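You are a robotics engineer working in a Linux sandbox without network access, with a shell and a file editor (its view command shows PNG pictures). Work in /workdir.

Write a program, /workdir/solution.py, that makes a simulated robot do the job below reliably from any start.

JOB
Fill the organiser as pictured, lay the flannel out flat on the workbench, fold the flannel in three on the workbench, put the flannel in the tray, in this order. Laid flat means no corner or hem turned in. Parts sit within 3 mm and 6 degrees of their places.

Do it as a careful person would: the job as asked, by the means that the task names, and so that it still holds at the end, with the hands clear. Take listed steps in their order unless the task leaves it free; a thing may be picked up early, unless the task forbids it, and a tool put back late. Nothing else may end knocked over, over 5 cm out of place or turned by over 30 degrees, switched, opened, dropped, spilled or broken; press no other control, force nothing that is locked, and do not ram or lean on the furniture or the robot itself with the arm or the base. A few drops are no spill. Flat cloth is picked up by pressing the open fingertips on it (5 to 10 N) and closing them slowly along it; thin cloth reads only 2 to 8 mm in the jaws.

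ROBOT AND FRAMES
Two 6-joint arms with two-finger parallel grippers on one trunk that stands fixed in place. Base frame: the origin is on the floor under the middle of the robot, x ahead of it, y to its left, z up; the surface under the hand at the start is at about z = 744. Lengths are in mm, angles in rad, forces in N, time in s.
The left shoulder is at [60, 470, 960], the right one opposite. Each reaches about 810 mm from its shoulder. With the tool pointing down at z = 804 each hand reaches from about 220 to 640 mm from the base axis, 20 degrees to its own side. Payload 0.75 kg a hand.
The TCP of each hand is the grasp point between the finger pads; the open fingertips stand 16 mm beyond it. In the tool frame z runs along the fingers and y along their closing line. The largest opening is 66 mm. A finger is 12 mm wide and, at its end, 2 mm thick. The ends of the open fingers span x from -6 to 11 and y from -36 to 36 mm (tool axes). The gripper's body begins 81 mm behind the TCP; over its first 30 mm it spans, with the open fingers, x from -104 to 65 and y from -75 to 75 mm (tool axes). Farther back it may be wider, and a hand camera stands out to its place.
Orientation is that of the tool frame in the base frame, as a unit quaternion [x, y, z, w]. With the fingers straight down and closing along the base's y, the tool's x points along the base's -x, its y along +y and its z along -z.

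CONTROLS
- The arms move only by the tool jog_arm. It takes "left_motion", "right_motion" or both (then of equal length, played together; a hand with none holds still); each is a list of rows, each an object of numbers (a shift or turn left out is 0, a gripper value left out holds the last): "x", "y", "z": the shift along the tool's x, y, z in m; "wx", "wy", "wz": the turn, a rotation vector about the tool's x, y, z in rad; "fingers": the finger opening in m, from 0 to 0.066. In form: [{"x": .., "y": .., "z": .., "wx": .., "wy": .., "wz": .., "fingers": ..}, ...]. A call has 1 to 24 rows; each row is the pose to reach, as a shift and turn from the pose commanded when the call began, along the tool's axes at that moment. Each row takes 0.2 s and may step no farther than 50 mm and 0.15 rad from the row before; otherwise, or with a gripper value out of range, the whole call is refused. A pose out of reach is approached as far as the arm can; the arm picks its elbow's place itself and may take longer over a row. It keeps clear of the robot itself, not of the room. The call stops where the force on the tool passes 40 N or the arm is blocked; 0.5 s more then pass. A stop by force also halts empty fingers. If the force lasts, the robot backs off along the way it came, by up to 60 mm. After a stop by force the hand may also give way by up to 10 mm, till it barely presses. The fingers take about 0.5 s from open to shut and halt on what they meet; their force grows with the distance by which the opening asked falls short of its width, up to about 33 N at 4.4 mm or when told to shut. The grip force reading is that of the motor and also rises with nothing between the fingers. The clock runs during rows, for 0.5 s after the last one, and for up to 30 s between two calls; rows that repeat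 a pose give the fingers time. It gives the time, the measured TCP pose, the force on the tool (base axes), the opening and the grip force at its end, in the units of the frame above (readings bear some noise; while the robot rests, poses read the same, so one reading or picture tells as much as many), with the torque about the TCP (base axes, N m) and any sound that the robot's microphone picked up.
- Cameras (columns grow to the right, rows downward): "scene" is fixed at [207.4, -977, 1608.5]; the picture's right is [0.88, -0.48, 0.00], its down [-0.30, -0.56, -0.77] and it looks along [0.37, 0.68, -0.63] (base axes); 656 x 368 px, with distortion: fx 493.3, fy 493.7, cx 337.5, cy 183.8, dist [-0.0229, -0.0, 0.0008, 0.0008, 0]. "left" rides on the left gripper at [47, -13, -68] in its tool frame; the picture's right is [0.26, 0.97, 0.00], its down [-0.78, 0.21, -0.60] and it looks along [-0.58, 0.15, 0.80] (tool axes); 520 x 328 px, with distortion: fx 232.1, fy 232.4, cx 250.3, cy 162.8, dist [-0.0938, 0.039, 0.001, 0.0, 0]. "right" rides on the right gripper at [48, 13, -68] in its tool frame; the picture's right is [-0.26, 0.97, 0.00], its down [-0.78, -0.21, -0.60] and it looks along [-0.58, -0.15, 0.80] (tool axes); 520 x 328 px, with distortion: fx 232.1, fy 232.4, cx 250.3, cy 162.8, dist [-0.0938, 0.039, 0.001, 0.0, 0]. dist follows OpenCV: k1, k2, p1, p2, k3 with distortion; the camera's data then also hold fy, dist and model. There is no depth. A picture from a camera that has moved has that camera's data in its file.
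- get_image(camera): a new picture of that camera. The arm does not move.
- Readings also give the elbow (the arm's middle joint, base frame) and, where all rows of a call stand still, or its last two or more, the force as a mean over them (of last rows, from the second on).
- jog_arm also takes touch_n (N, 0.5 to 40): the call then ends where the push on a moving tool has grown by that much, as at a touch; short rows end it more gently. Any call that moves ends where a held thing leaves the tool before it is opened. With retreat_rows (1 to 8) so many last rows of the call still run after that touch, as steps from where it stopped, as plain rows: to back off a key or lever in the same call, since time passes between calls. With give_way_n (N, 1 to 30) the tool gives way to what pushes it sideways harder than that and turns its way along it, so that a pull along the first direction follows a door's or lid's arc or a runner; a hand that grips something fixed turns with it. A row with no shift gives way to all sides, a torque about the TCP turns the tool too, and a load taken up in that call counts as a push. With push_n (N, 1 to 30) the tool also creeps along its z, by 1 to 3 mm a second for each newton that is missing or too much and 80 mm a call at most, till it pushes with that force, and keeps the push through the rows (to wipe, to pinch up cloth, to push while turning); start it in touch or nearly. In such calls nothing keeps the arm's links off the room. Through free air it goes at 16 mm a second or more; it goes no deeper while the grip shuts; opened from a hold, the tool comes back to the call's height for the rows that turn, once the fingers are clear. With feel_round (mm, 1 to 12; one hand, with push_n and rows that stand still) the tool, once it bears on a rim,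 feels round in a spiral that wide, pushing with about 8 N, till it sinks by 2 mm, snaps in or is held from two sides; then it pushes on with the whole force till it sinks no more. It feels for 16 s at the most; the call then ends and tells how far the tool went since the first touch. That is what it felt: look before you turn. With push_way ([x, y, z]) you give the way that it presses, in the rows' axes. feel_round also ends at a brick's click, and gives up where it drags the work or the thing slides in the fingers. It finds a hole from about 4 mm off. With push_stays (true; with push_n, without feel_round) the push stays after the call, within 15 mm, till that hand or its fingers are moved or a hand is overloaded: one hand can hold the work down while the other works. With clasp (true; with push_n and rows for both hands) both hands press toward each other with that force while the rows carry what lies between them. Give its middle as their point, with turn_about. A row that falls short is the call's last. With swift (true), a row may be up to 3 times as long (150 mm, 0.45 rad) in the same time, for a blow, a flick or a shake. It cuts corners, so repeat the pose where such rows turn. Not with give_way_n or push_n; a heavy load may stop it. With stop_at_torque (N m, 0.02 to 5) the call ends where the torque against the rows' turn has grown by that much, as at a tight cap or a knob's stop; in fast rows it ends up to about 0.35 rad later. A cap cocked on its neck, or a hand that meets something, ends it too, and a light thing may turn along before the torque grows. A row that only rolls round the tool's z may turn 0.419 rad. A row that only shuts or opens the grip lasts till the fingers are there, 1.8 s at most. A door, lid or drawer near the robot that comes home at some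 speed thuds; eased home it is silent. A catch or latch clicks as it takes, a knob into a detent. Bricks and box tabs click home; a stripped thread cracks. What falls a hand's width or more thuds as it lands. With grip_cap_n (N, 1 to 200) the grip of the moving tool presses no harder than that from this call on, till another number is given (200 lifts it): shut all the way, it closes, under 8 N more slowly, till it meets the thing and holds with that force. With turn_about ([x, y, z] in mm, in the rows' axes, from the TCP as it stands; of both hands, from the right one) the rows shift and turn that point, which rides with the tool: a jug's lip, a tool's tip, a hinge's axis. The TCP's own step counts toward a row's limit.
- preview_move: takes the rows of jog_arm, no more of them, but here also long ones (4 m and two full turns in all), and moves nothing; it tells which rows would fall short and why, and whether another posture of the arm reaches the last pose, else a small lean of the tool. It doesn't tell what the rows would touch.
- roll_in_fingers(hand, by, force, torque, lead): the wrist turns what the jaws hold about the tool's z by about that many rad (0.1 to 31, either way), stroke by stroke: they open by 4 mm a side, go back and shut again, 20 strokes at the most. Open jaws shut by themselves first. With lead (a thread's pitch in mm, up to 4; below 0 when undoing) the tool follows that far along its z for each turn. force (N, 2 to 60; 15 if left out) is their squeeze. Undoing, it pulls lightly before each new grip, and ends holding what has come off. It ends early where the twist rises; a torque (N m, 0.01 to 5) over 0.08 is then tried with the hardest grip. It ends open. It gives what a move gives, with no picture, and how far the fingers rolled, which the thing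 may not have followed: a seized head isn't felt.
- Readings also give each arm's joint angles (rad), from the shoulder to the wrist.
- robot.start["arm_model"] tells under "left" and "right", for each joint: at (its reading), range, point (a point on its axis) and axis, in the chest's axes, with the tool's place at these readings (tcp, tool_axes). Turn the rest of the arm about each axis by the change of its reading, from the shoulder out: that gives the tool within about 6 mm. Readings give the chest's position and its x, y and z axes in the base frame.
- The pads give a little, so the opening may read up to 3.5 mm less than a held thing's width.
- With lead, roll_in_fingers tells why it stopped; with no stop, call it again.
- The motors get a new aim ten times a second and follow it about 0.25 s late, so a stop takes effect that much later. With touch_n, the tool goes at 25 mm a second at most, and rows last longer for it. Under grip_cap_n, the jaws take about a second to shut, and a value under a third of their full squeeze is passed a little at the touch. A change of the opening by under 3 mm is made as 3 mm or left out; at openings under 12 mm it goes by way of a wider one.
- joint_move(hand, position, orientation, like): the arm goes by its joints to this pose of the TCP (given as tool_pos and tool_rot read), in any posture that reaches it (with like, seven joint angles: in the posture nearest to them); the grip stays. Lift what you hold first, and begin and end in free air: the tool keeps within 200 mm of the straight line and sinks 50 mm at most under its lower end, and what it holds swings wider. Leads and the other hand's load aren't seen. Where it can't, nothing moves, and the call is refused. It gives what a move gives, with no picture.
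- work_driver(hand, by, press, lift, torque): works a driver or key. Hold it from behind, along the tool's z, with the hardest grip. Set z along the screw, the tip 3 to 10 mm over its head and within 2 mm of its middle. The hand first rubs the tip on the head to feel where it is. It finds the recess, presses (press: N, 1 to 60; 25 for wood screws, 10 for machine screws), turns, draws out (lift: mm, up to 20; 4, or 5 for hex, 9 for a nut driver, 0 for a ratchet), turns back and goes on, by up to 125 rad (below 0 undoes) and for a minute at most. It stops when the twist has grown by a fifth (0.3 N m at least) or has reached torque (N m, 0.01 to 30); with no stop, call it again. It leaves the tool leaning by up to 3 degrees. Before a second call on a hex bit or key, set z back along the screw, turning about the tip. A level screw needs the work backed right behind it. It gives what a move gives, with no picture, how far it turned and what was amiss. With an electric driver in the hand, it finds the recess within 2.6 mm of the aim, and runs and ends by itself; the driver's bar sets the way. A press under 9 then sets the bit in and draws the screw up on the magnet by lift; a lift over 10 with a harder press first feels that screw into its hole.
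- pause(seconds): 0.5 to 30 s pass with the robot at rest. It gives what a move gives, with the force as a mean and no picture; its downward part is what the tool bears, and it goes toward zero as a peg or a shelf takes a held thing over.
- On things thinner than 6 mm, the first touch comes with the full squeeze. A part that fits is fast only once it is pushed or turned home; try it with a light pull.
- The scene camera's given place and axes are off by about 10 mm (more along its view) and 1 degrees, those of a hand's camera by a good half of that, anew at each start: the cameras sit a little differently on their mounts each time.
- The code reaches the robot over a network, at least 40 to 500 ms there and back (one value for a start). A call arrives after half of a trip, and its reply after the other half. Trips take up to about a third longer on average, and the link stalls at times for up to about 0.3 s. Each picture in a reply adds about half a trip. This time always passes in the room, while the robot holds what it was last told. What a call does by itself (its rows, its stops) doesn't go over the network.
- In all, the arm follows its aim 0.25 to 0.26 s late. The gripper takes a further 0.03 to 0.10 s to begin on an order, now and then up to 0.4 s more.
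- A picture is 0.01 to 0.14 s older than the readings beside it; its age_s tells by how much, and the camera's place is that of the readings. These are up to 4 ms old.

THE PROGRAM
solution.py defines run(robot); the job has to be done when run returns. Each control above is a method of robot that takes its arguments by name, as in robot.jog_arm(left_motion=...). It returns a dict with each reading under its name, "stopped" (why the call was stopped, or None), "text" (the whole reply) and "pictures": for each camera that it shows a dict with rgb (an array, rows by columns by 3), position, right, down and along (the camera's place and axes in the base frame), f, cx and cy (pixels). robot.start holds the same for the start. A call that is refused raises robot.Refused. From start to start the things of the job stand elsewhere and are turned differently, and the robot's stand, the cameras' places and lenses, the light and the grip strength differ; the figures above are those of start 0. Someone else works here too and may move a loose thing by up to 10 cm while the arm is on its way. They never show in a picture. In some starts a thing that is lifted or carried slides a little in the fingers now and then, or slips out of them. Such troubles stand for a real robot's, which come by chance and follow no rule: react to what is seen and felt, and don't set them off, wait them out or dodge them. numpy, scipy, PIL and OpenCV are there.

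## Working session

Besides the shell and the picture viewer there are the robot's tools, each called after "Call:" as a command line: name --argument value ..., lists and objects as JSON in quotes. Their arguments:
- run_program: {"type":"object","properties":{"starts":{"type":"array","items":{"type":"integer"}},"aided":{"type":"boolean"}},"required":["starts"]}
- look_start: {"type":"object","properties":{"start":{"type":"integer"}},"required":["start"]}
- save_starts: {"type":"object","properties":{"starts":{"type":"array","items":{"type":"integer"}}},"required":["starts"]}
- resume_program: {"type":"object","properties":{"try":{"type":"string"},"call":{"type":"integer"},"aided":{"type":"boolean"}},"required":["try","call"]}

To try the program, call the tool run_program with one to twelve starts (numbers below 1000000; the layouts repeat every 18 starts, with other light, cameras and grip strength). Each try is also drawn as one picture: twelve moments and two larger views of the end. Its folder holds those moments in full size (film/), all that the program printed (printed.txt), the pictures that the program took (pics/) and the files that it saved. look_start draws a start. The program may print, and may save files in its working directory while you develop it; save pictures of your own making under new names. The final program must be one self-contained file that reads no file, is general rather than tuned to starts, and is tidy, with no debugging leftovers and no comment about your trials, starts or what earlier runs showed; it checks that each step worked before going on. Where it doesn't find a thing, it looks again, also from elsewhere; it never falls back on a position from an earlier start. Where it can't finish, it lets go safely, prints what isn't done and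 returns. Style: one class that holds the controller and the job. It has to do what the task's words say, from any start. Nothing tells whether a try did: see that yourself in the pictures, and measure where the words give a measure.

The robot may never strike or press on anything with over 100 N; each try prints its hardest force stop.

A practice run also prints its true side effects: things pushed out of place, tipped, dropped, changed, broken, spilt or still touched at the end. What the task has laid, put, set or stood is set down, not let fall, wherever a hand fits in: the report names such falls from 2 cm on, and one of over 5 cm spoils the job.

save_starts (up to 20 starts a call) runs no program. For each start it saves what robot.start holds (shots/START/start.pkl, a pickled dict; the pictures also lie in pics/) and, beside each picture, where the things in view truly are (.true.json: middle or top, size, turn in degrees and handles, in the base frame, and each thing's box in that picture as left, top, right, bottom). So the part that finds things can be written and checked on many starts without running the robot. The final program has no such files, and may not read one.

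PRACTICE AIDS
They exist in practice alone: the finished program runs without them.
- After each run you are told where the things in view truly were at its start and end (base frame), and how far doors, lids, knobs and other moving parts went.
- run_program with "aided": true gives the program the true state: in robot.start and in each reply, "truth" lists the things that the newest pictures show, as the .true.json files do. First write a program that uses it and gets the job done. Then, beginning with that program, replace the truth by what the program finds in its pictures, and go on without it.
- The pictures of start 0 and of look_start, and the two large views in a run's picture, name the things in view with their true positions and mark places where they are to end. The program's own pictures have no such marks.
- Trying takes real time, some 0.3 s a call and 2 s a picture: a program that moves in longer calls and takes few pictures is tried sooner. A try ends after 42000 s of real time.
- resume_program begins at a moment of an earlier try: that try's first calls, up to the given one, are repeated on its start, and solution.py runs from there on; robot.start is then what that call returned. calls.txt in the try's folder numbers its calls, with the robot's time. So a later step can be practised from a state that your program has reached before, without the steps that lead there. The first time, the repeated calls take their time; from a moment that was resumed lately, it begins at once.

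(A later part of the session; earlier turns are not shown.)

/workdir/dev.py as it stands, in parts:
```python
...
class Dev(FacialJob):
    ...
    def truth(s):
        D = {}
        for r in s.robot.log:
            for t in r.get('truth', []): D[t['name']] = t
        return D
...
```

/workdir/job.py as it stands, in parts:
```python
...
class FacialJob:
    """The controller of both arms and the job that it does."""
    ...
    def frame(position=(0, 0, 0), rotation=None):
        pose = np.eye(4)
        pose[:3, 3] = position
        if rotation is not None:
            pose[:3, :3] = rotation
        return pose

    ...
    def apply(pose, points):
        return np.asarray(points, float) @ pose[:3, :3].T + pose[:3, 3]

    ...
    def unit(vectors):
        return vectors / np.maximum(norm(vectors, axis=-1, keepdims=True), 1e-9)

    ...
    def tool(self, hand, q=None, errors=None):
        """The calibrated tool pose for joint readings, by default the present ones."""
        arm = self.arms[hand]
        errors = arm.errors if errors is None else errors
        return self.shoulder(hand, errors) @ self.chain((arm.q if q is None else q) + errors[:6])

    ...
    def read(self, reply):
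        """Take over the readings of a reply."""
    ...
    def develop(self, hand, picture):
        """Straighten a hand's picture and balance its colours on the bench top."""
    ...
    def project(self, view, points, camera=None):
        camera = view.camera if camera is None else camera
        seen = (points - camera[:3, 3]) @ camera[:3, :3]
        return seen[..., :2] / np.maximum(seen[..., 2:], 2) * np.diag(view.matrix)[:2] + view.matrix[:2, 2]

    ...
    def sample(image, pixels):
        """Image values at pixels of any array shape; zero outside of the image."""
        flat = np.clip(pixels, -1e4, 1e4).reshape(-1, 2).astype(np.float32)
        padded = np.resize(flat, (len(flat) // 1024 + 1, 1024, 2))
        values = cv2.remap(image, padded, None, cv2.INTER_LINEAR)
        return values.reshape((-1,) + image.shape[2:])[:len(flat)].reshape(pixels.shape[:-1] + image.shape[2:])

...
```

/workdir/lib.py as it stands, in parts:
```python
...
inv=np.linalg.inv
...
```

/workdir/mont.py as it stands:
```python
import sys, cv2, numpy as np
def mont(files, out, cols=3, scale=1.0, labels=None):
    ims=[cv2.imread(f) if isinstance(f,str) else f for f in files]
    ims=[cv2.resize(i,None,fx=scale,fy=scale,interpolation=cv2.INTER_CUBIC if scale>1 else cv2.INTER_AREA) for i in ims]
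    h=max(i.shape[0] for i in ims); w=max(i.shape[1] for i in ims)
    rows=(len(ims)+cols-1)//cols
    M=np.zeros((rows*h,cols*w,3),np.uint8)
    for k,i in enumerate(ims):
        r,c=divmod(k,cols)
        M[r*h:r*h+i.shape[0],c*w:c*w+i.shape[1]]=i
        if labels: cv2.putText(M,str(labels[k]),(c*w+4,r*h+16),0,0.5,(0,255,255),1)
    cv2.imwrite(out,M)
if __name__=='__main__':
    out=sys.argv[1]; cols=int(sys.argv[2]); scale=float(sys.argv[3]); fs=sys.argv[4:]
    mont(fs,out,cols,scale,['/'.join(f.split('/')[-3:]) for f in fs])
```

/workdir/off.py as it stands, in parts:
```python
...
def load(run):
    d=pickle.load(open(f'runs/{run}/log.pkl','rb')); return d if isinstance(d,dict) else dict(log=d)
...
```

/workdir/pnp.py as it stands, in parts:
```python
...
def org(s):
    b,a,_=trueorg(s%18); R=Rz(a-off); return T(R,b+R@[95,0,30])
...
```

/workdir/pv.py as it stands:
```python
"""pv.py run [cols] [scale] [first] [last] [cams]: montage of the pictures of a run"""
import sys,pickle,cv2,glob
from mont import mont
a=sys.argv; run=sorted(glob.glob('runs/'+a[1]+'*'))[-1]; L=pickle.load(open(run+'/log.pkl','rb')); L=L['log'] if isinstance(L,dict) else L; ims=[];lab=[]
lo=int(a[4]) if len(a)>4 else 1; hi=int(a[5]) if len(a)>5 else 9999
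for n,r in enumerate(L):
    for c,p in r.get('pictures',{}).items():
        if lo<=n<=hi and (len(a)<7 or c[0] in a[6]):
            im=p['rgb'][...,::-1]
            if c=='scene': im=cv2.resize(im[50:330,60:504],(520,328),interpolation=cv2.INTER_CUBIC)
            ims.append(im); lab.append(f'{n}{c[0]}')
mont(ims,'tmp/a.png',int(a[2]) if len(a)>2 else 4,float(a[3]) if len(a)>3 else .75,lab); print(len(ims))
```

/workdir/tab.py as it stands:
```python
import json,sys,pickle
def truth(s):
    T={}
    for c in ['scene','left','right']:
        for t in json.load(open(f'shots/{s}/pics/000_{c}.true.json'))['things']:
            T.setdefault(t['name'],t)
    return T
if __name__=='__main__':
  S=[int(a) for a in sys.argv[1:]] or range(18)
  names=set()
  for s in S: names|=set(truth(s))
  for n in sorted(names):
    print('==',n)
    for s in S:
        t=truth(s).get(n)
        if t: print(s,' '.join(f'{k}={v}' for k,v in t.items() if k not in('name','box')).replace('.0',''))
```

```bash
cd /workdir && sed "s/'box': [^]]*]//; s/\.0\b//g; s/'name': '[a-z ]*', //; s/'size': [^]]*]//" runs/019*/out.txt | cut -c1-330; python3 pv.py 019 4 .9 29 400 r
```

```text
[31] {'organiser': array([524. , 392.9,   1.4]), 'tray': array([ 446.6, -217.6,   -4. ]), 'board': array([426. , 390.6,   0.4])} 736.7452225219151
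[31] MARK surveyed
[35] [-0.6 -2.4  1.7  0.   0.   0.4]
[41] cleanser {'centre': [398, 316, 787], , 'yaw': -89, 'tilt': 0, 'foot_top_z': [743, 831]} err [-0.5  1.6  0.4] [ 1.8 -0.7  4.1]
[43] grip 36.7 [-0.7  1.7 -1.4] [ 5.9 -1.9  4.4] 11
[49] 0 {'centre': [381, 90, 931], , 'yaw': -89, 'tilt': 0, 'foot_top_z': [887, 975]}
[51] -90 {'centre': [382, 94, 930], , 'yaw': -179, 'tilt': 0, 'foot_top_z': [886, 974]}
[53] -179 {'centre': [383, 91, 930], , 'yaw': 91, 'tilt': 0, 'foot_top_z': [886, 975]}
[56] 80 {'centre': [383, 87, 928], , 'yaw': -9, 'tilt': 0, 'foot_top_z': [884, 972]}
[64] hover [ 0.2 -0.5  4.9] [-12.7   0.4   0.2]
[64] MARK hover cleanser
   [call 65] STOPPED stopped in row 3 (left hand): it sank and bears again, or is held from two sides; the commanded pose is now the measured one
[65] felt [-3.2 -0.3 -8.4] [-9.6  0.3 -2. ] time_s: 118.3
left_tool_pos: [556.2, 457.9, 818.7]
left_tool_rot: [-0.012, 1, 0.007, 0.016]
left_contact_force: [-9.6, 0.3, -2]
left_mean force: [-2.08, -0.25, 9.76]
left_wrist_torque: [0, -0.24, -0.04]
left_opening: 36.7
left_grasp_force: 12
left_joint angles: [0.03, 0.646, 0, 1.431, -0
[69] {'centre': [512, 459, 785], , 'yaw': -92, 'tilt': 117, 'foot_top_z': [745, 824]}
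[75] toner {'centre': [396, 466, 785], , 'yaw': -89, 'tilt': 0, 'foot_top_z': [743, 827]} err [2.9 0.8 1.9] [1.7 0.7 4.5]
[77] grip 33.7 [2.2 1.7 0.6] [0.2 0.1 2.9] 11.3
[83] 0 {'centre': [374, 90, 922], , 'yaw': -90, 'tilt': 1, 'foot_top_z': [880, 965]}
[85] -90 {'centre': [382, 97, 927], , 'yaw': -180, 'tilt': 2, 'foot_top_z': [885, 970]}
[87] -179 {'centre': [386, 91, 926], , 'yaw': 91, 'tilt': 2, 'foot_top_z': [884, 969]}
[90] 80 {'centre': [381, 86, 926], , 'yaw': -10, 'tilt': 2, 'foot_top_z': [883, 968]}
[98] hover [0.3 0.1 5.7] [-3.3  1.   1.5]
[98] MARK hover toner
[99] felt [  4.9   1.2 -21. ] [ 4.8 -1.3 10.9] time_s: 182.8
left_tool_pos: [565.4, 392.6, 803]
left_tool_rot: [-0.005, 1, 0.004, 0.017]
left_contact_force: [4.8, -1.3, 10.9]
left_mean force: [-0.52, -1.03, 9.95]
left_wrist_torque: [0.02, 0.39, 0.04]
left_opening: 33.5
left_grasp_force: 11.8
left_joint angles: [0.157, 0.716, 0, 1.358, -0
[103] {'centre': [557, 393, 795], , 'yaw': -89, 'tilt': 0, 'foot_top_z': [753, 837]}
[109] serum {'centre': [289, 447, 782], , 'yaw': 126, 'tilt': 0, 'foot_top_z': [743, 821]} err [-1.6  2.5  0.5] [1.5 1.  5. ]
[111] grip 26 [-2.1  2.6 -0.6] [ 0.7 -0.9  1. ] 11.9
[117] 0 {'centre': [378, 89, 924], , 'yaw': 126, 'tilt': 0, 'foot_top_z': [885, 963]}
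[119] -90 {'centre': [380, 91, 920], , 'yaw': 36, 'tilt': 1, 'foot_top_z': [881, 959]}
[121] -179 {'centre': [382, 88, 921], , 'yaw': -53, 'tilt': 1, 'foot_top_z': [882, 960]}
[124] 80 {'centre': [381, 89, 922], , 'yaw': -155, 'tilt': 0, 'foot_top_z': [883, 961]}
[130] hover [-0.  -0.2  5. ] [ 6.1 -2.  -6.5]
[130] MARK hover serum
[131] felt [ 5.9 -4.3 -6.4] [12.2 -2.1 10.2] time_s: 245.8
left_tool_pos: [567.3, 320.2, 802.9]
left_tool_rot: [-0.016, 0.999, -0.004, 0.049]
left_contact_force: [12.2, -2.1, 10.2]
left_mean force: [0.12, 0.01, 9.5]
left_wrist_torque: [0.02, 0.16, 0.09]
left_opening: 25.9
left_grasp_force: 12.4
left_joint angles: [0.295, 0.735, 0, 1.326, -0.
[135] {'centre': [567, 320, 808], , 'yaw': 135, 'tilt': 0, 'foot_top_z': [769, 847]}
[141] clay pot {'centre': [317, 389, 766], , 'yaw': -89, 'tilt': 0, 'foot_top_z': [743, 789]} err [1.4 1.9 1.8] [1.3 0.3 5.8]
[143] grip 50.2 [0.7 1.7 1.1] [ 2.3 -0.4  6.2] 10.8
[149] 0 {'centre': [376, 88, 906], , 'yaw': -89, 'tilt': 0, 'foot_top_z': [883, 930]}
[151] -90 {'centre': [380, 91, 905], , 'yaw': -179, 'tilt': 0, 'foot_top_z': [882, 929]}
[153] -179 {'centre': [382, 92, 901], , 'yaw': 92, 'tilt': 1, 'foot_top_z': [878, 925]}
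[156] 80 {'centre': [382, 85, 909], , 'yaw': -9, 'tilt': 1, 'foot_top_z': [886, 932]}
[165] hover [ 0.2 -0.3  4.9] [-17.5   0.9  11.1]
[165] MARK hover clay pot
   [call 166] STOPPED stopped in row 3 (left hand): it sank and bears again, or is held from two sides; the commanded pose is now the measured one
[166] felt [-0.2 -5.8 -6.6] [0.2 0.  2.9] time_s: 308.3
left_tool_pos: [499, 451.3, 804.5]
left_tool_rot: [-0.013, 1, 0.008, 0.009]
left_contact_force: [0.2, 0, 2.9]
left_mean force: [-4.35, -0.09, 10.8]
left_wrist_torque: [0.03, -0.22, 0.05]
left_opening: 49
left_grasp_force: 10.8
left_joint angles: [0.051, 0.522, 0, 1.719, -0.02
[170] {'centre': [421, 454, 768], , 'yaw': -85, 'tilt': 89, 'foot_top_z': [733, 803]}
[176] cup {'centre': [286, 311, 764], , 'yaw': -119, 'tilt': 0, 'foot_top_z': [743, 785]} err [-2.9  1.8 -0.2] [ 1.8 -0.1  4.3]
[178] grip 48.6 [-4.1  1.7 -1.4] [-4.   2.3  3.4] 11.3
[184] 0 {'centre': [383, 91, 905], , 'yaw': -120, 'tilt': 0, 'foot_top_z': [884, 926]}
[186] -90 {'centre': [382, 86, 911], , 'yaw': 150, 'tilt': 1, 'foot_top_z': [889, 932]}
[188] -179 {'centre': [379, 92, 901], , 'yaw': 61, 'tilt': 1, 'foot_top_z': [879, 923]}
[191] 80 {'centre': [383, 90, 909], , 'yaw': -41, 'tilt': 1, 'foot_top_z': [887, 930]}
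[201] hover [-0.1  1.2  4.9] [ 1.9 -0.7 -1.3]
[201] MARK hover cup
   [call 202] STOPPED stopped in row 3 (left hand): it sank and bears again, or is held from two sides; the commanded pose is now the measured one
[202] felt [  4.9   0.6 -23.9] [-0.7 -0.3  3.2] time_s: 361.1
left_tool_pos: [505.2, 390.8, 785.3]
left_tool_rot: [-0.009, 1, 0.004, 0.022]
left_contact_force: [-0.7, -0.3, 3.2]
left_mean force: [-0.42, -0.26, 8.26]
left_wrist_torque: [-0.01, 0, 0.06]
left_opening: 44.3
left_grasp_force: 11
left_joint angles: [0.183, 0.581, 0, 1.689, -0
[206] {'centre': [497, 393, 779], , 'yaw': -123, 'tilt': 17, 'foot_top_z': [748, 810]}
[212] eye balm {'centre': [321, 501, 764], , 'yaw': 107, 'tilt': 0, 'foot_top_z': [743, 785]} err [ 0.8 -0.   0.6] [2.8 0.7 5.4]
[214] grip 33 [-0.6 -1.  -0.9] [1.6 0.2 2.4] 10.9
[220] 0 {'centre': [376, 86, 906], , 'yaw': 107, 'tilt': 1, 'foot_top_z': [884, 927]}
[222] -90 {'centre': [377, 93, 909], , 'yaw': 18, 'tilt': 1, 'foot_top_z': [888, 931]}
[224] -179 {'centre': [382, 90, 904], , 'yaw': -72, 'tilt': 1, 'foot_top_z': [882, 925]}
[227] 80 {'centre': [381, 89, 905], , 'yaw': -173, 'tilt': 1, 'foot_top_z': [884, 926]}
[234] hover [0.4 0.  5.2] [ 1.2  0.2 -3.5]
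[234] MARK hover eye balm
[235] felt [  4.1  -3.6 -11. ] [ 1.2 -0.3 11.4] time_s: 423.9
left_tool_pos: [505.3, 319.9, 798.2]
left_tool_rot: [-0.011, 0.999, -0.001, 0.034]
left_contact_force: [1.2, -0.3, 11.4]
left_mean force: [0.55, 0.04, 10.19]
left_wrist_torque: [0.06, -0.04, 0]
left_opening: 31.7
left_grasp_force: 12.2
left_joint angles: [0.335, 0.588, 0, 1.621, -0
[239] {'centre': [500, 325, 774], , 'yaw': 136, 'tilt': 0, 'foot_top_z': [753, 795]}
25
```

View /workdir/tmp/a.png

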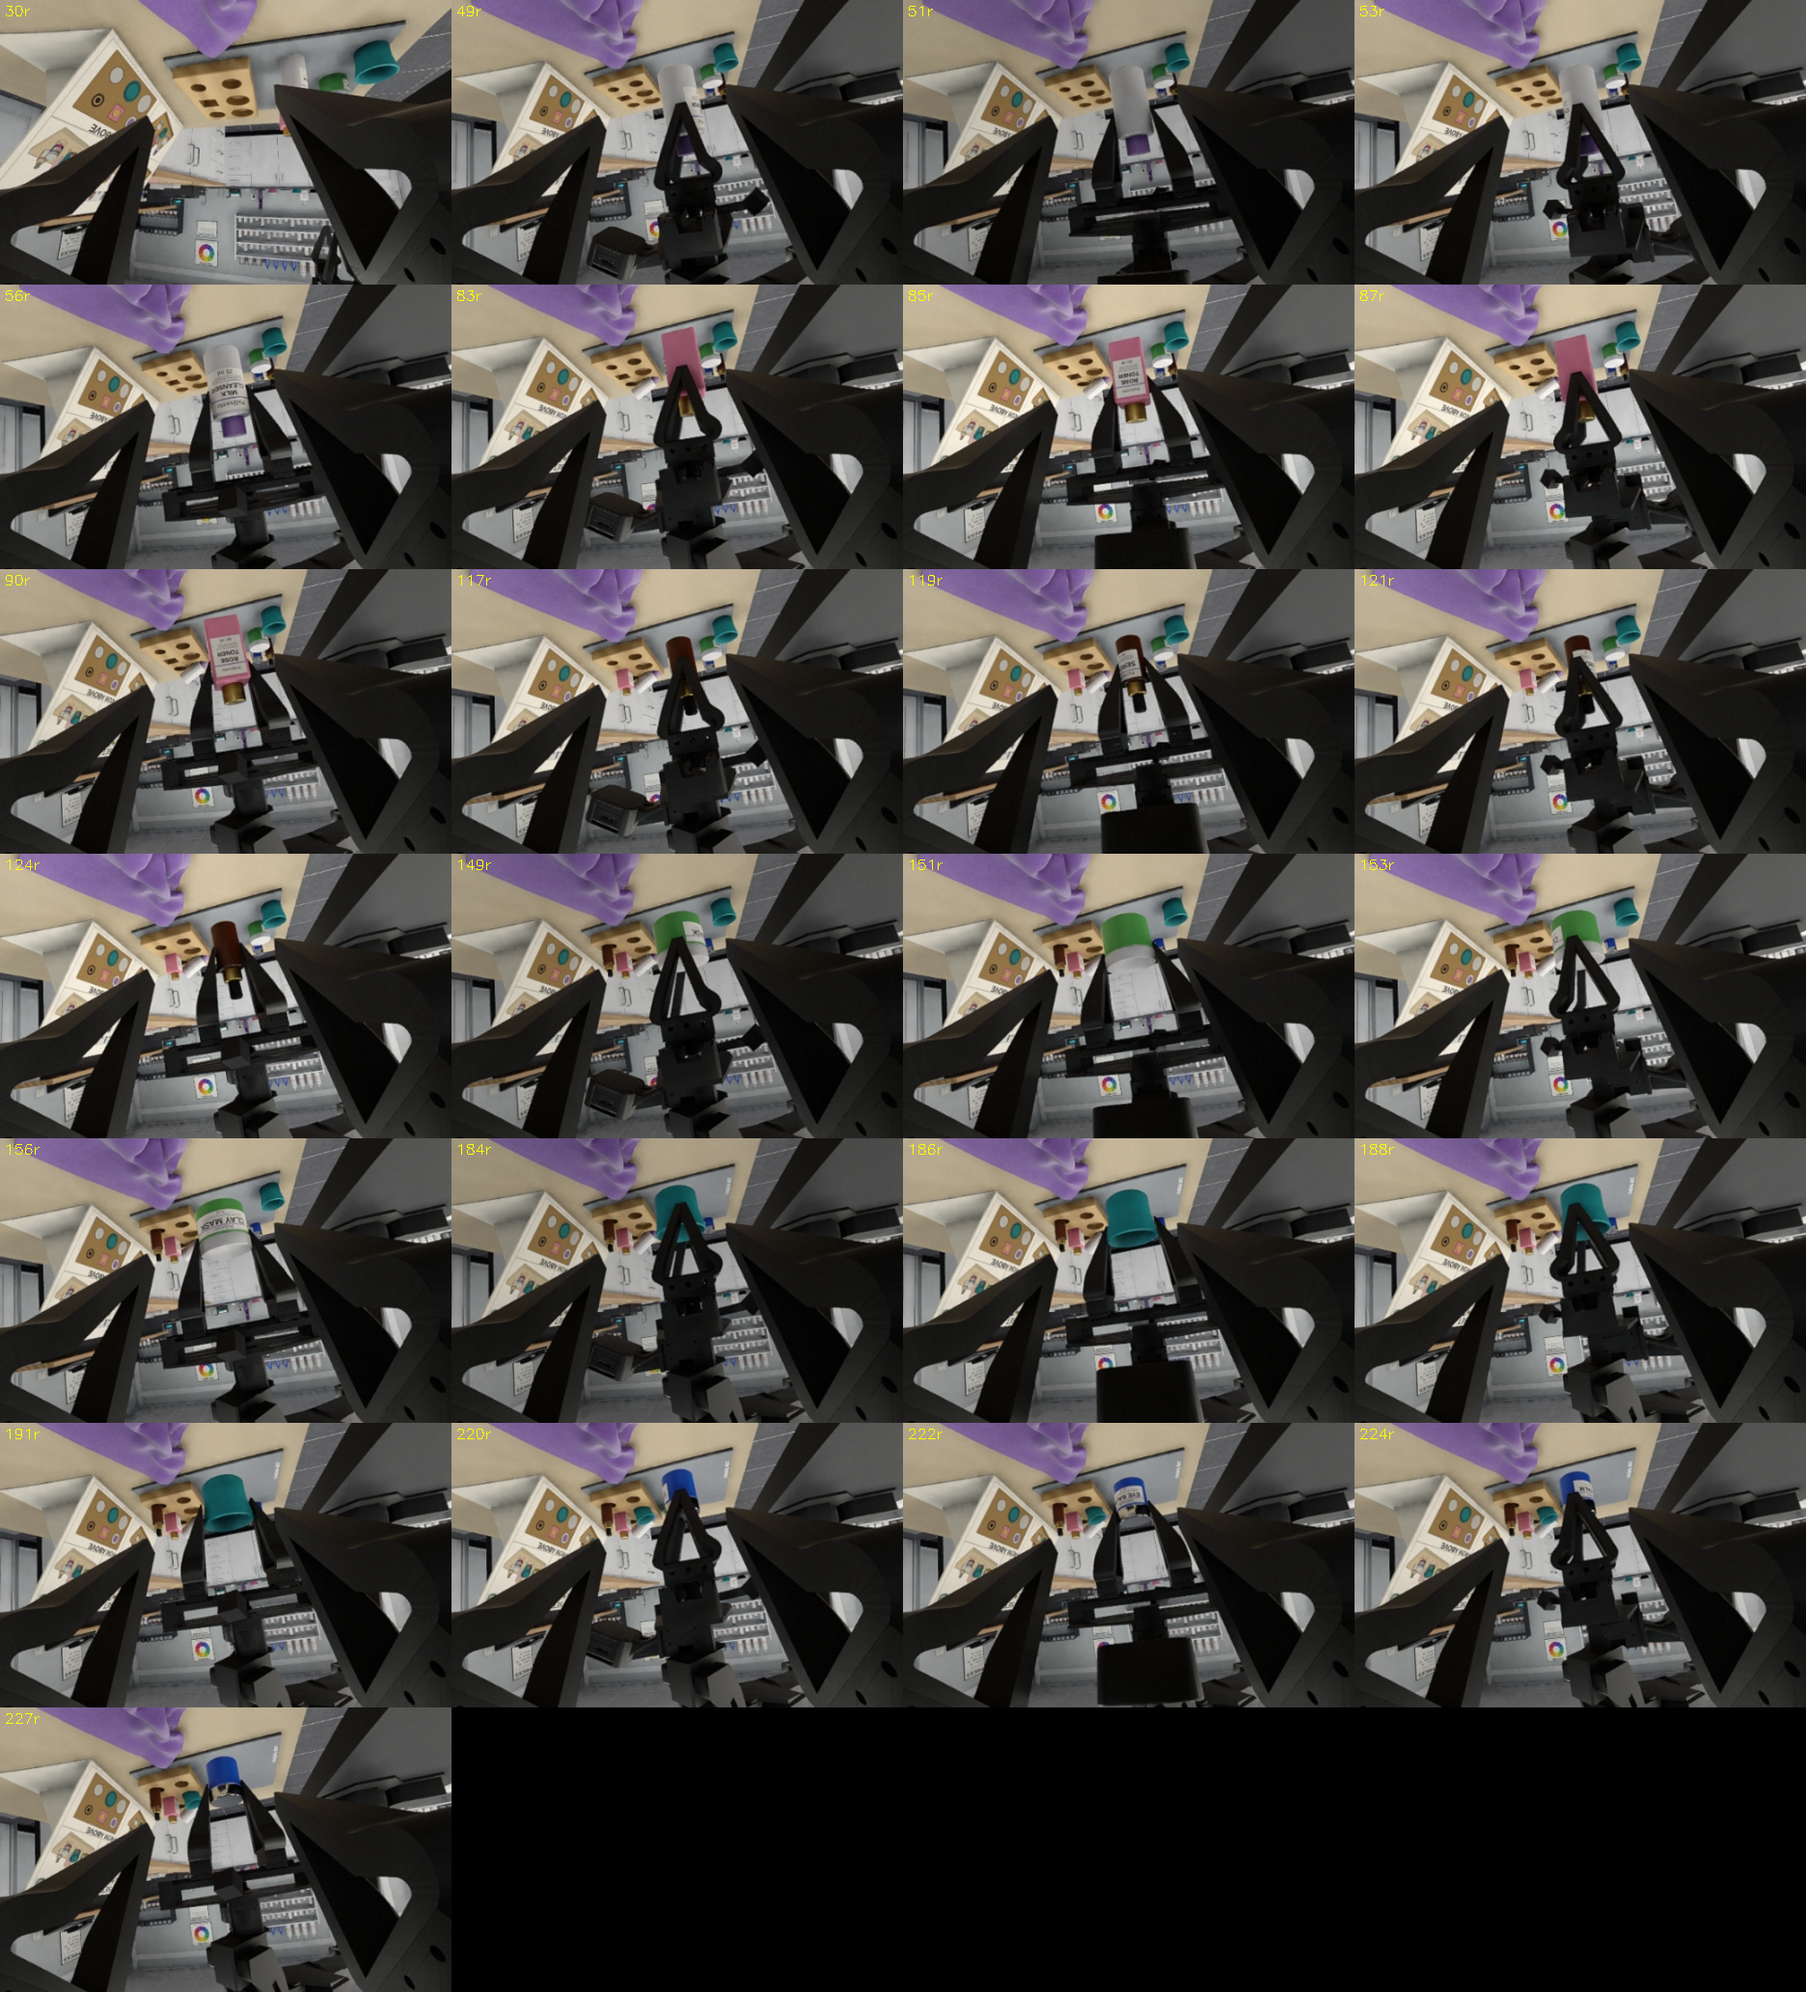

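```bash
cd /workdir && cat > t9.py <<'E'
from off import *
L=load('019_start7')['log']
N=[n for n,r in enumerate(L) if 'left' in r.get('pictures',{}) and n>35]
print(N)
ims=[];lab=[]
for k in range(6):
    for i in (1,3,6,7):
        n=N[k*9+i]; ims.append(L[n]['pictures']['left']['rgb'][:300,90:430,::-1]); lab.append(n)
mont(ims,'tmp/a.png',4,1,lab)
E
python3 t9.py; grep -i "felt\|sank\|touch" -m8 runs/019*/calls.txt | cut -c1-300; python3 - <<'E'
from off import *
L=load('019_start7')['log']
for n in (65,99,131): print([l for l in L[n]['text'].split('\n') if not l.startswith(('left_','right_','chest'))],[ (k,L[n][k]) for k in L[n] if k not in L[64]])
E
```

```text
[37, 39, 41, 43, 45, 57, 64, 66, 69, 71, 73, 75, 77, 79, 91, 98, 100, 103, 105, 107, 109, 111, 113, 125, 130, 132, 135, 137, 139, 141, 143, 145, 157, 165, 167, 170, 172, 174, 176, 178, 180, 192, 201, 203, 206, 208, 210, 212, 214, 216, 228, 234, 236, 239]
['time_s: 118.3', "left joints allow a turn about the tool's z of: [3.142, -2.967]", 'the left tool went since the first touch: [-5.6, 0.5, -7.1]', 'stopped in row 3 (left hand): it sank and bears again, or is held from two sides; the commanded pose is now the measured one'] [('time_s', 118.3), ('left_tool_pos', [556.2, 457.9, 818.7]), ('left_tool_rot', [-0.012, 1.0, 0.007, 0.016]), ('left_contact_force', [-9.6, 0.3, -2.0]), ('left_mean force', [-2.08, -0.25, 9.76]), ('left_wrist_torque', [0.0, -0.24, -0.04]), ('left_opening', 36.7), ('left_grasp_force', 12.0), ('left_joint angles', [0.03, 0.646, 0.0, 1.431, -0.017, 1.035, 0.063]), ('left_elbow', [288.0, 462.9, 1164.2]), ('right_tool_pos', [390.2, -174.2, 975.0]), ('right_tool_rot', [-0.607, 0.685, 0.292, 0.277]), ('right_contact_force', [-0.4, 0.5, -0.6]), ('right_mean force', [9.64, 5.49, -1.97]), ('right_wrist_torque',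 [-0.15, -0.17, -0.11]), ('right_opening', 66.0), ('right_grasp_force', 0.0), ('right_joint angles', [0.429, 0.113, 0.0, 1.948, 0.979, 0.916, -1.587]), ('right_elbow', [145.0, -430.9, 1251.0]), ("left joints allow a turn about the tool's z of", [3.142, -2.967]), ('the left tool went since the first touch', [-5.6, 0.5, -7.1]), ('chest position', [-0.1, 0.0, 960.1]), ('chest axes', [[1.0, 0.0, 0.0], [0.0, 1.0, 0.0], [0.0, 0.0, 1.0]]), ('stopped in row 3 (left hand)', 'it sank and bears again, or is held from two sides; the commanded pose is now the measured one')]
['time_s: 182.8', "left joints allow a turn about the tool's z of: [3.142, -2.793]", 'the left tool went since the first touch: [1.9, 0.9, -5.3]'] [('time_s', 182.8), ('left_tool_pos', [565.4, 392.6, 803.0]), ('left_tool_rot', [-0.005, 1.0, 0.004, 0.017]), ('left_contact_force', [4.8, -1.3, 10.9]), ('left_mean force', [-0.52, -1.03, 9.95]), ('left_wrist_torque', [0.02, 0.39, 0.04]), ('left_opening', 33.5), ('left_grasp_force', 11.8), ('left_joint angles', [0.157, 0.716, 0.0, 1.358, -0.014, 1.035, 0.173]), ('left_elbow', [299.0, 431.9, 1147.0]), ('right_tool_pos', [388.1, -173.1, 974.3]), ('right_tool_rot', [-0.604, 0.687, 0.296, 0.276]), ('right_contact_force', [10.2, 5.3, -1.4]), ('right_mean force', [9.56, 5.28, -2.01]), ('right_wrist_torque', [-0.11, -0.25, -0.16]), ('right_opening', 66.0), ('right_grasp_force', 0.1), ('right_joint angles', [0.433, 0.11, 0.0, 1.957, 0.988, 0.913, -1.581]), ('right_elbow', [143.9, -431.0, 1252.0]), ("left joints allow a turn about the tool's z of", [3.142, -2.793]), ('the left tool went since the first touch', [1.9, 0.9, -5.3]), ('chest position', [-0.4, -0.1, 960.1]), ('chest axes', [[1.0, 0.0, 0.0003], [0.0, 1.0, 0.0002], [-0.0003, -0.0002, 1.0]])]
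['time_s: 245.8', "left joints allow a turn about the tool's z of: [3.316, -2.618]", 'the left tool went since the first touch: [-2.8, -1.5, -5.8]'] [('time_s', 245.8), ('left_tool_pos', [567.3, 320.2, 802.9]), ('left_tool_rot', [-0.016, 0.999, -0.004, 0.049]), ('left_contact_force', [12.2, -2.1, 10.2]), ('left_mean force', [0.12, 0.01, 9.5]), ('left_wrist_torque', [0.02, 0.16, 0.09]), ('left_opening', 25.9), ('left_grasp_force', 12.4), ('left_joint angles', [0.295, 0.735, 0.0, 1.326, -0.026, 0.986, 0.34]), ('left_elbow', [295.0, 399.1, 1142.9]), ('right_tool_pos', [387.0, -175.0, 978.9]), ('right_tool_rot', [-0.606, 0.684, 0.296, 0.278]), ('right_contact_force', [9.4, 4.8, -2.4]), ('right_mean force', [9.77, 5.12, -1.56]), ('right_wrist_torque', [-0.15, -0.14, -0.05]), ('right_opening', 66.0), ('right_grasp_force', 0.0), ('right_joint angles', [0.428, 0.099, 0.0, 1.957, 0.984, 0.925, -1.585]), ('right_elbow', [140.9, -433.1, 1253.2]), ("left joints allow a turn about the tool's z of", [3.316, -2.618]), ('the left tool went since the first touch', [-2.8, -1.5, -5.8]), ('chest position', [-0.3, -0.1, 960.1]), ('chest axes', [[1.0, 0.0, 0.0002], [0.0, 1.0, 0.0001], [-0.0002, -0.0001, 1.0]])]
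```

View /workdir/tmp/a.png

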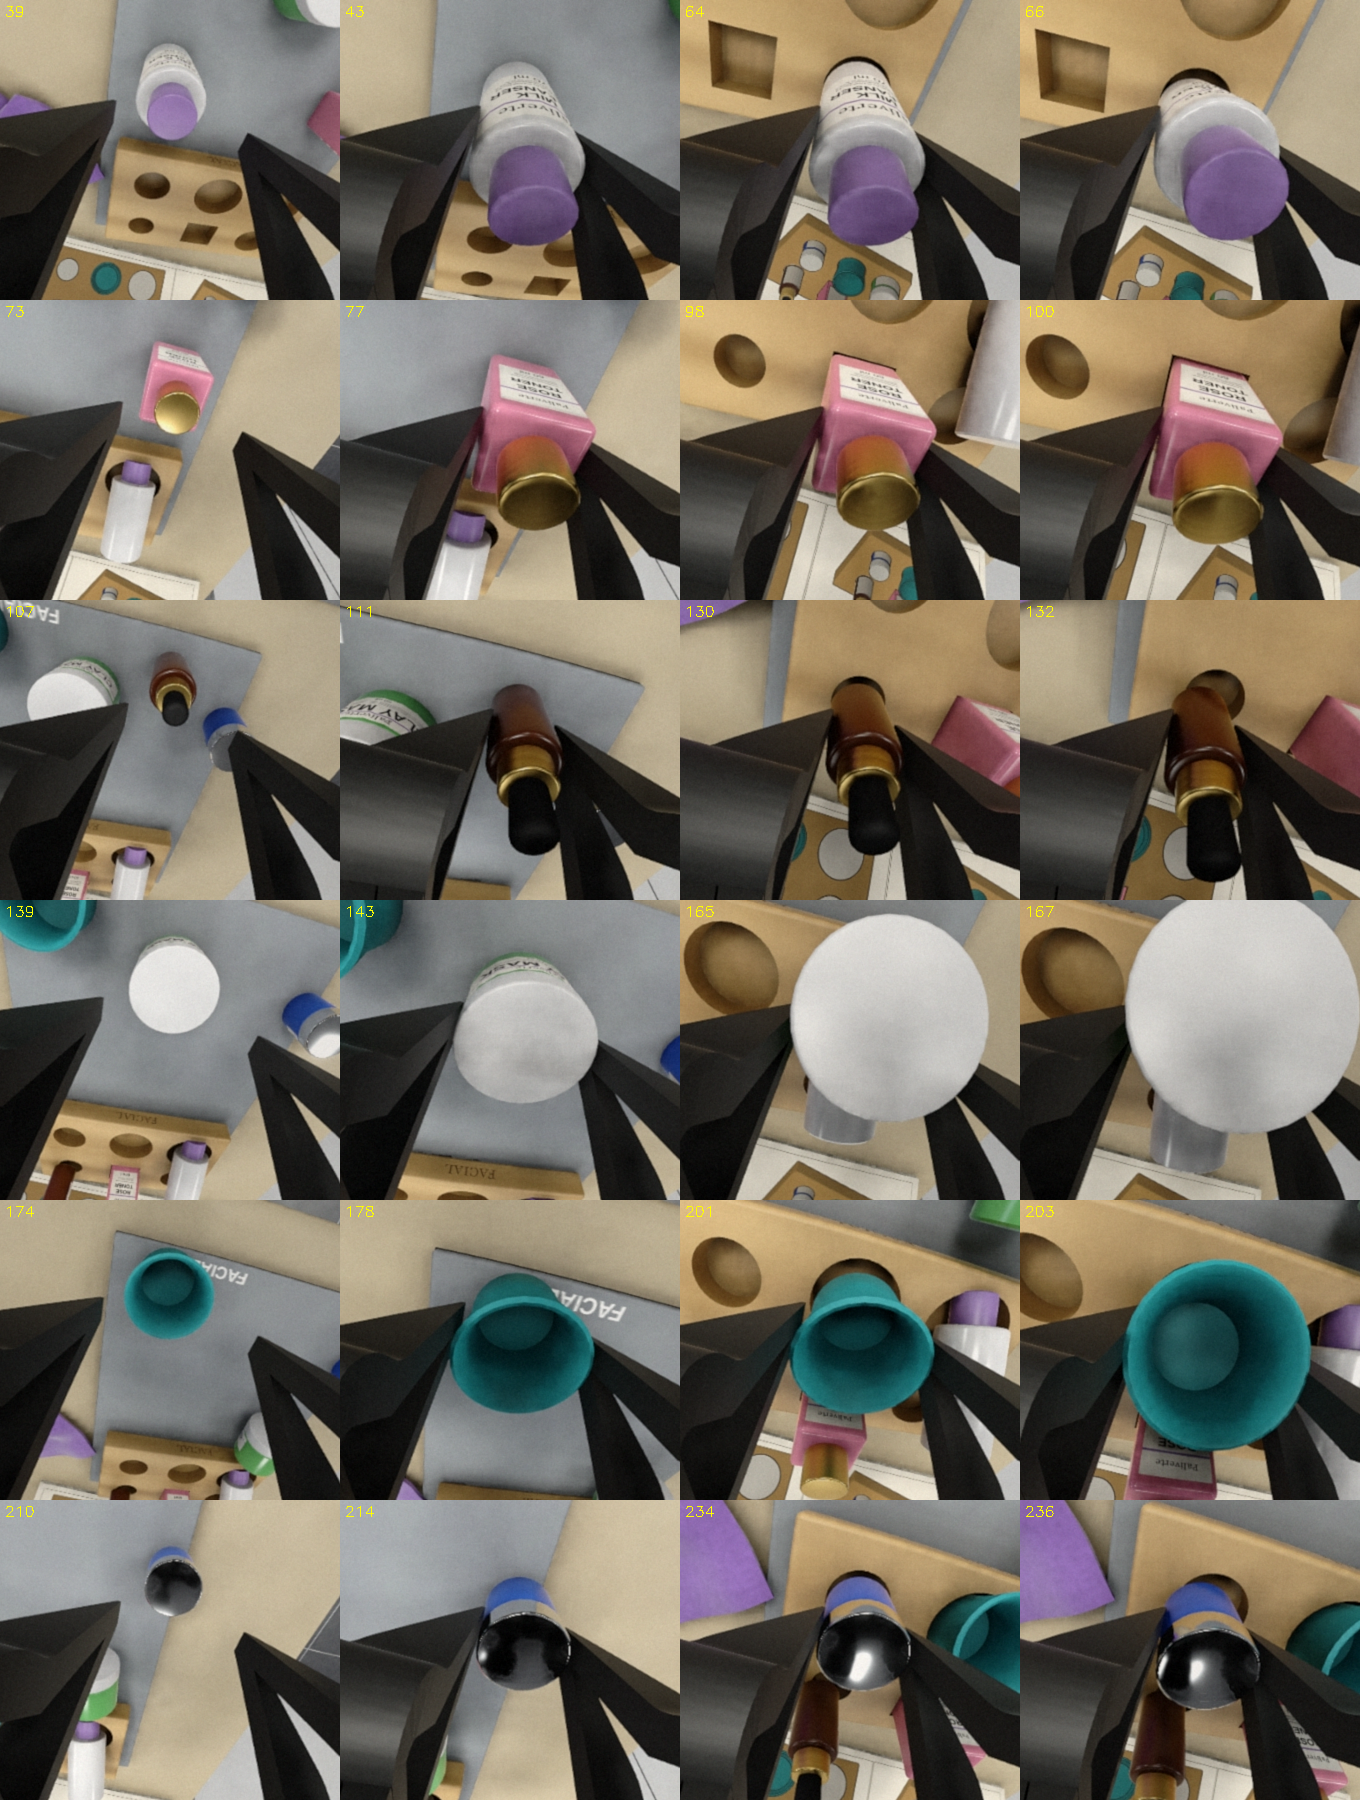

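```bash
cd /workdir && cat >> off.py <<'E'
def jobat(d,mark):
    j=FacialJob.__new__(FacialJob); import copy; j.__dict__.update(copy.deepcopy(d['marks'][mark][1])); return j
def viewat(j,log,n):
    m=n
    while 'time_s' not in log[m]: m-=1
    j.read(log[m]); h=[c for c in log[n]['pictures'] if c!='scene'][0]; v=j.develop(h,log[n]['pictures'][h]); v.n=n; v.truth={t['name']:t for t in log[n].get('truth',[])}; return v
TN = {'cleanser': 'cleanser bottle', 'toner': 'rose toner flask', 'serum': 'serum dropper bottle', 'clay pot': 'clay mask pot', 'cup': 'mask mixing cup', 'eye balm': 'eye balm pot'}
E
cat > t9.py <<'E'
from off import *
d=load('019_start7'); L=d['log']; j=jobat(d,'surveyed'); ims=[]
for n,gz in ((56,58),(85,55),(119,40),(124,40),(156,42),(151,42),(191,40),(222,40)):
    v=viewat(j,L,n); P=j.tool('left')@j.frame((3,0,gz),np.diag([-1.,1,-1])); e=j.unit(np.cross(P[:3,2],v.camera[:3,3]-P[:3,3])); z=P[:3,2]
    S=6; U,Z=np.meshgrid(np.arange(-35*S,35*S)/S,np.arange(100*S,-15*S,-1)/S); pts=P[:3,3]+U[...,None]*e+Z[...,None]*z
    im=(255*(j.sample(v.rgb,j.project(v,pts))[...,::-1]/255)**.75).clip(0,255).astype(np.uint8).copy()
    for zz in range(-10,100,5):
        for u in range(-30,35,5): cv2.circle(im,((u+35)*S,(100-zz)*S),1 if zz%10==0 and u%10==0 else 0,(0,255,255),-1)
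        if zz%10==0: cv2.putText(im,str(zz),(0,(100-zz)*S+4),0,.4,(0,0,255))
    ims.append(im if gz>50 or n<130 else im[240:]); print(n,j.apply(inv(P),v.camera[:3,3]))
cv2.imwrite('tmp/a.png',np.vstack([np.hstack(ims[:4]),np.hstack(ims[4:])]))
E
python3 t9.py
```

```text
56 [-197.6  -15.6  107.8]
85 [203.  -16.5 115.8]
119 [201.  -13.4 106.7]
124 [-195.   -20.9  104.6]
156 [-195.   -15.7   99. ]
151 [199.5 -17.9 104.9]
191 [-193.8  -21.5  112.1]
222 [202.2 -13.3 113.9]
```

View /workdir/tmp/a.png

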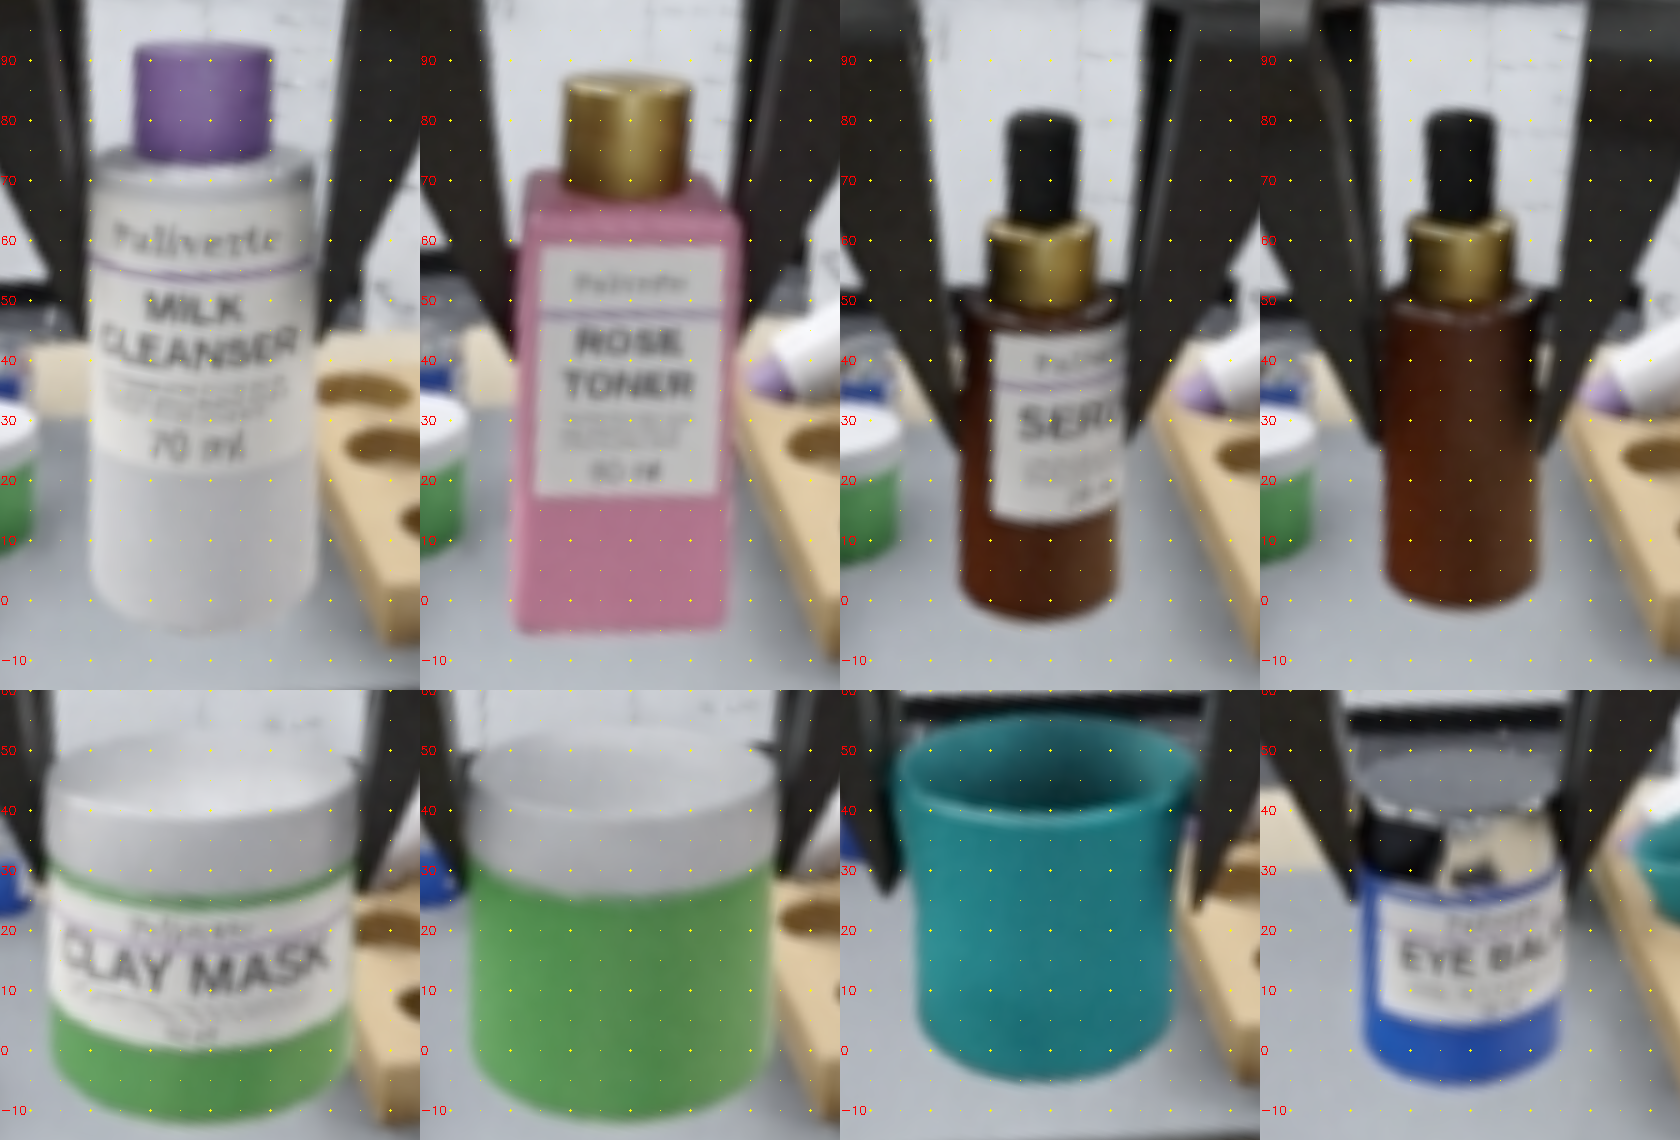

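```bash
cd /workdir
cat > t9.py <<'E'
from off import *
d=load('019_start7'); L=d['log']; j=jobat(d,'surveyed'); ims=[]
for n,ax in ((149,0),(151,1)):
    v=viewat(j,L,n); P=j.tool('left'); e=P[:3,ax]; z=P[:3,2]
    S=3; U,Z=np.meshgrid(np.arange(-130*S,110*S)/S,np.arange(-190*S,30*S)/S); pts=P[:3,3]+U[...,None]*e+Z[...,None]*z
    im=(255*(j.sample(v.rgb,j.project(v,pts))[...,::-1]/255)**.6).clip(0,255).astype(np.uint8).copy()
    for zz in range(-180,30,20):
        for u in range(-120,110,20): cv2.circle(im,((u+130)*S,(190+zz)*S),1,(0,255,255),-1); cv2.putText(im,str(u),((u+127)*S,12),0,.4,(0,0,255))
        cv2.putText(im,str(zz),(0,(190+zz)*S+4),0,.4,(0,0,255))
    ims.append(im); print(n,j.apply(inv(P),v.camera[:3,3]),j.arms['left'].opening)
cv2.imwrite('tmp/a.png',np.hstack(ims))
E
python3 t9.py; python3 - <<'E'
from off import *
from pnp import org
j=FacialJob
for s in range(18):
    D=truth(s); O=org(s); print(s,O[:2,3].round(),' '.join('%s%s'%(k[:3],(j.apply(inv(O),D[n]['centre'])[:2].round().astype(int).tolist()+([int(D[n]['tilt'])] if D[n]['tilt'] else [])) if n in D else '?') for k,n in TN.items()).replace(', ',','))
E
```

```text
149 [  16.1 -197.5  -61.5] 50.2
151 [-196.5  -17.9  -62.9] 50.2
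0 [532. 300.] cle[-129,-76] ton[-118,175,90] ser[-199,61] cla[-209,0] cup[-199,-104] eye[-254,83]
1 [491. 399.] cle[-128,23] ton[-182,69] ser[-124,165,90] cla[-211,0] cup[-237,-86] eye[-239,96]
2 [493. 374.] cle[-129,-74] ton[-135,172,90] ser[-198,95] cla[-239,-4] cup[-210,-78] eye[-256,88]
3 [532. 253.] cle[-244,183,90] ton[-134,51] ser[-130,0] cla[-233,29] cup[-209,-78] eye[-118,120]
4 [539. 391.] cle[-129,-75] ton[-130,74] ser[-253,85] cla[-194,-2] cup[-240,-98] eye[-203,106]
5 [547. 456.] cle[-130,-75] ton[-130,75] ser[-130,0] cla[-197,18] cup[-246,-107] eye[-245,120]
6 [495. 371.] cle[-130,-74] ton[-130,99] ser[-158,40] cla[-228,29] cup[-205,-133,17] eye[-197,97]
7 [527. 392.] cle[-130,-75] ton[-130,75] ser[-237,58] cla[-210,0] cup[-242,-78] eye[-205,111]
8 [601. 359.] cle[-130,-75] ton[-154,181,90] ser? cla[-215,42] cup[-207,-114] eye[-241,106]
9 [541. 331.] cle[-130,-76] ton[-125,94] ser[-130,-1] cla[-210,0] cup[-204,-129,23] eye[-203,97]
10 [482. 374.] cle[-130,-75] ton[-146,110] ser[-130,0] cla[-210,1] cup[-210,-99] eye[-219,115]
11 [510. 392.] cle[-129,-75] ton[-157,105] ser[-115,21] cla[-199,0] cup[-240,-104] eye[-240,108]
12 [555. 396.] cle[-130,-75] ton[-100,61] ser[-130,0] cla[-228,4] cup[-210,-78] eye[-202,111]
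13 [517. 398.] cle[-130,-76] ton[-135,103] ser[-142,23] cla[-210,0] cup[-213,-131,18] eye[-222,71]
14 [557. 298.] cle[-130,-75] ton[-130,75] ser[-130,0] cla[-210,0] cup[-200,-129,22] eye[-201,107]
15 [524. 316.] cle[-130,-75] ton[-183,110] ser[-139,43] cla[-210,1] cup[-210,-77] eye[-263,163,89]
16 [532. 365.] cle[-130,-75] ton[-192,117] ser[-130,0] cla[-193,7] cup[-210,-78] eye[-252,77]
17 [563. 420.] cle[-130,-75] ton[-101,96] ser[-130,0] cla[-220,48] cup[-215,-100] eye[-247,118]
```

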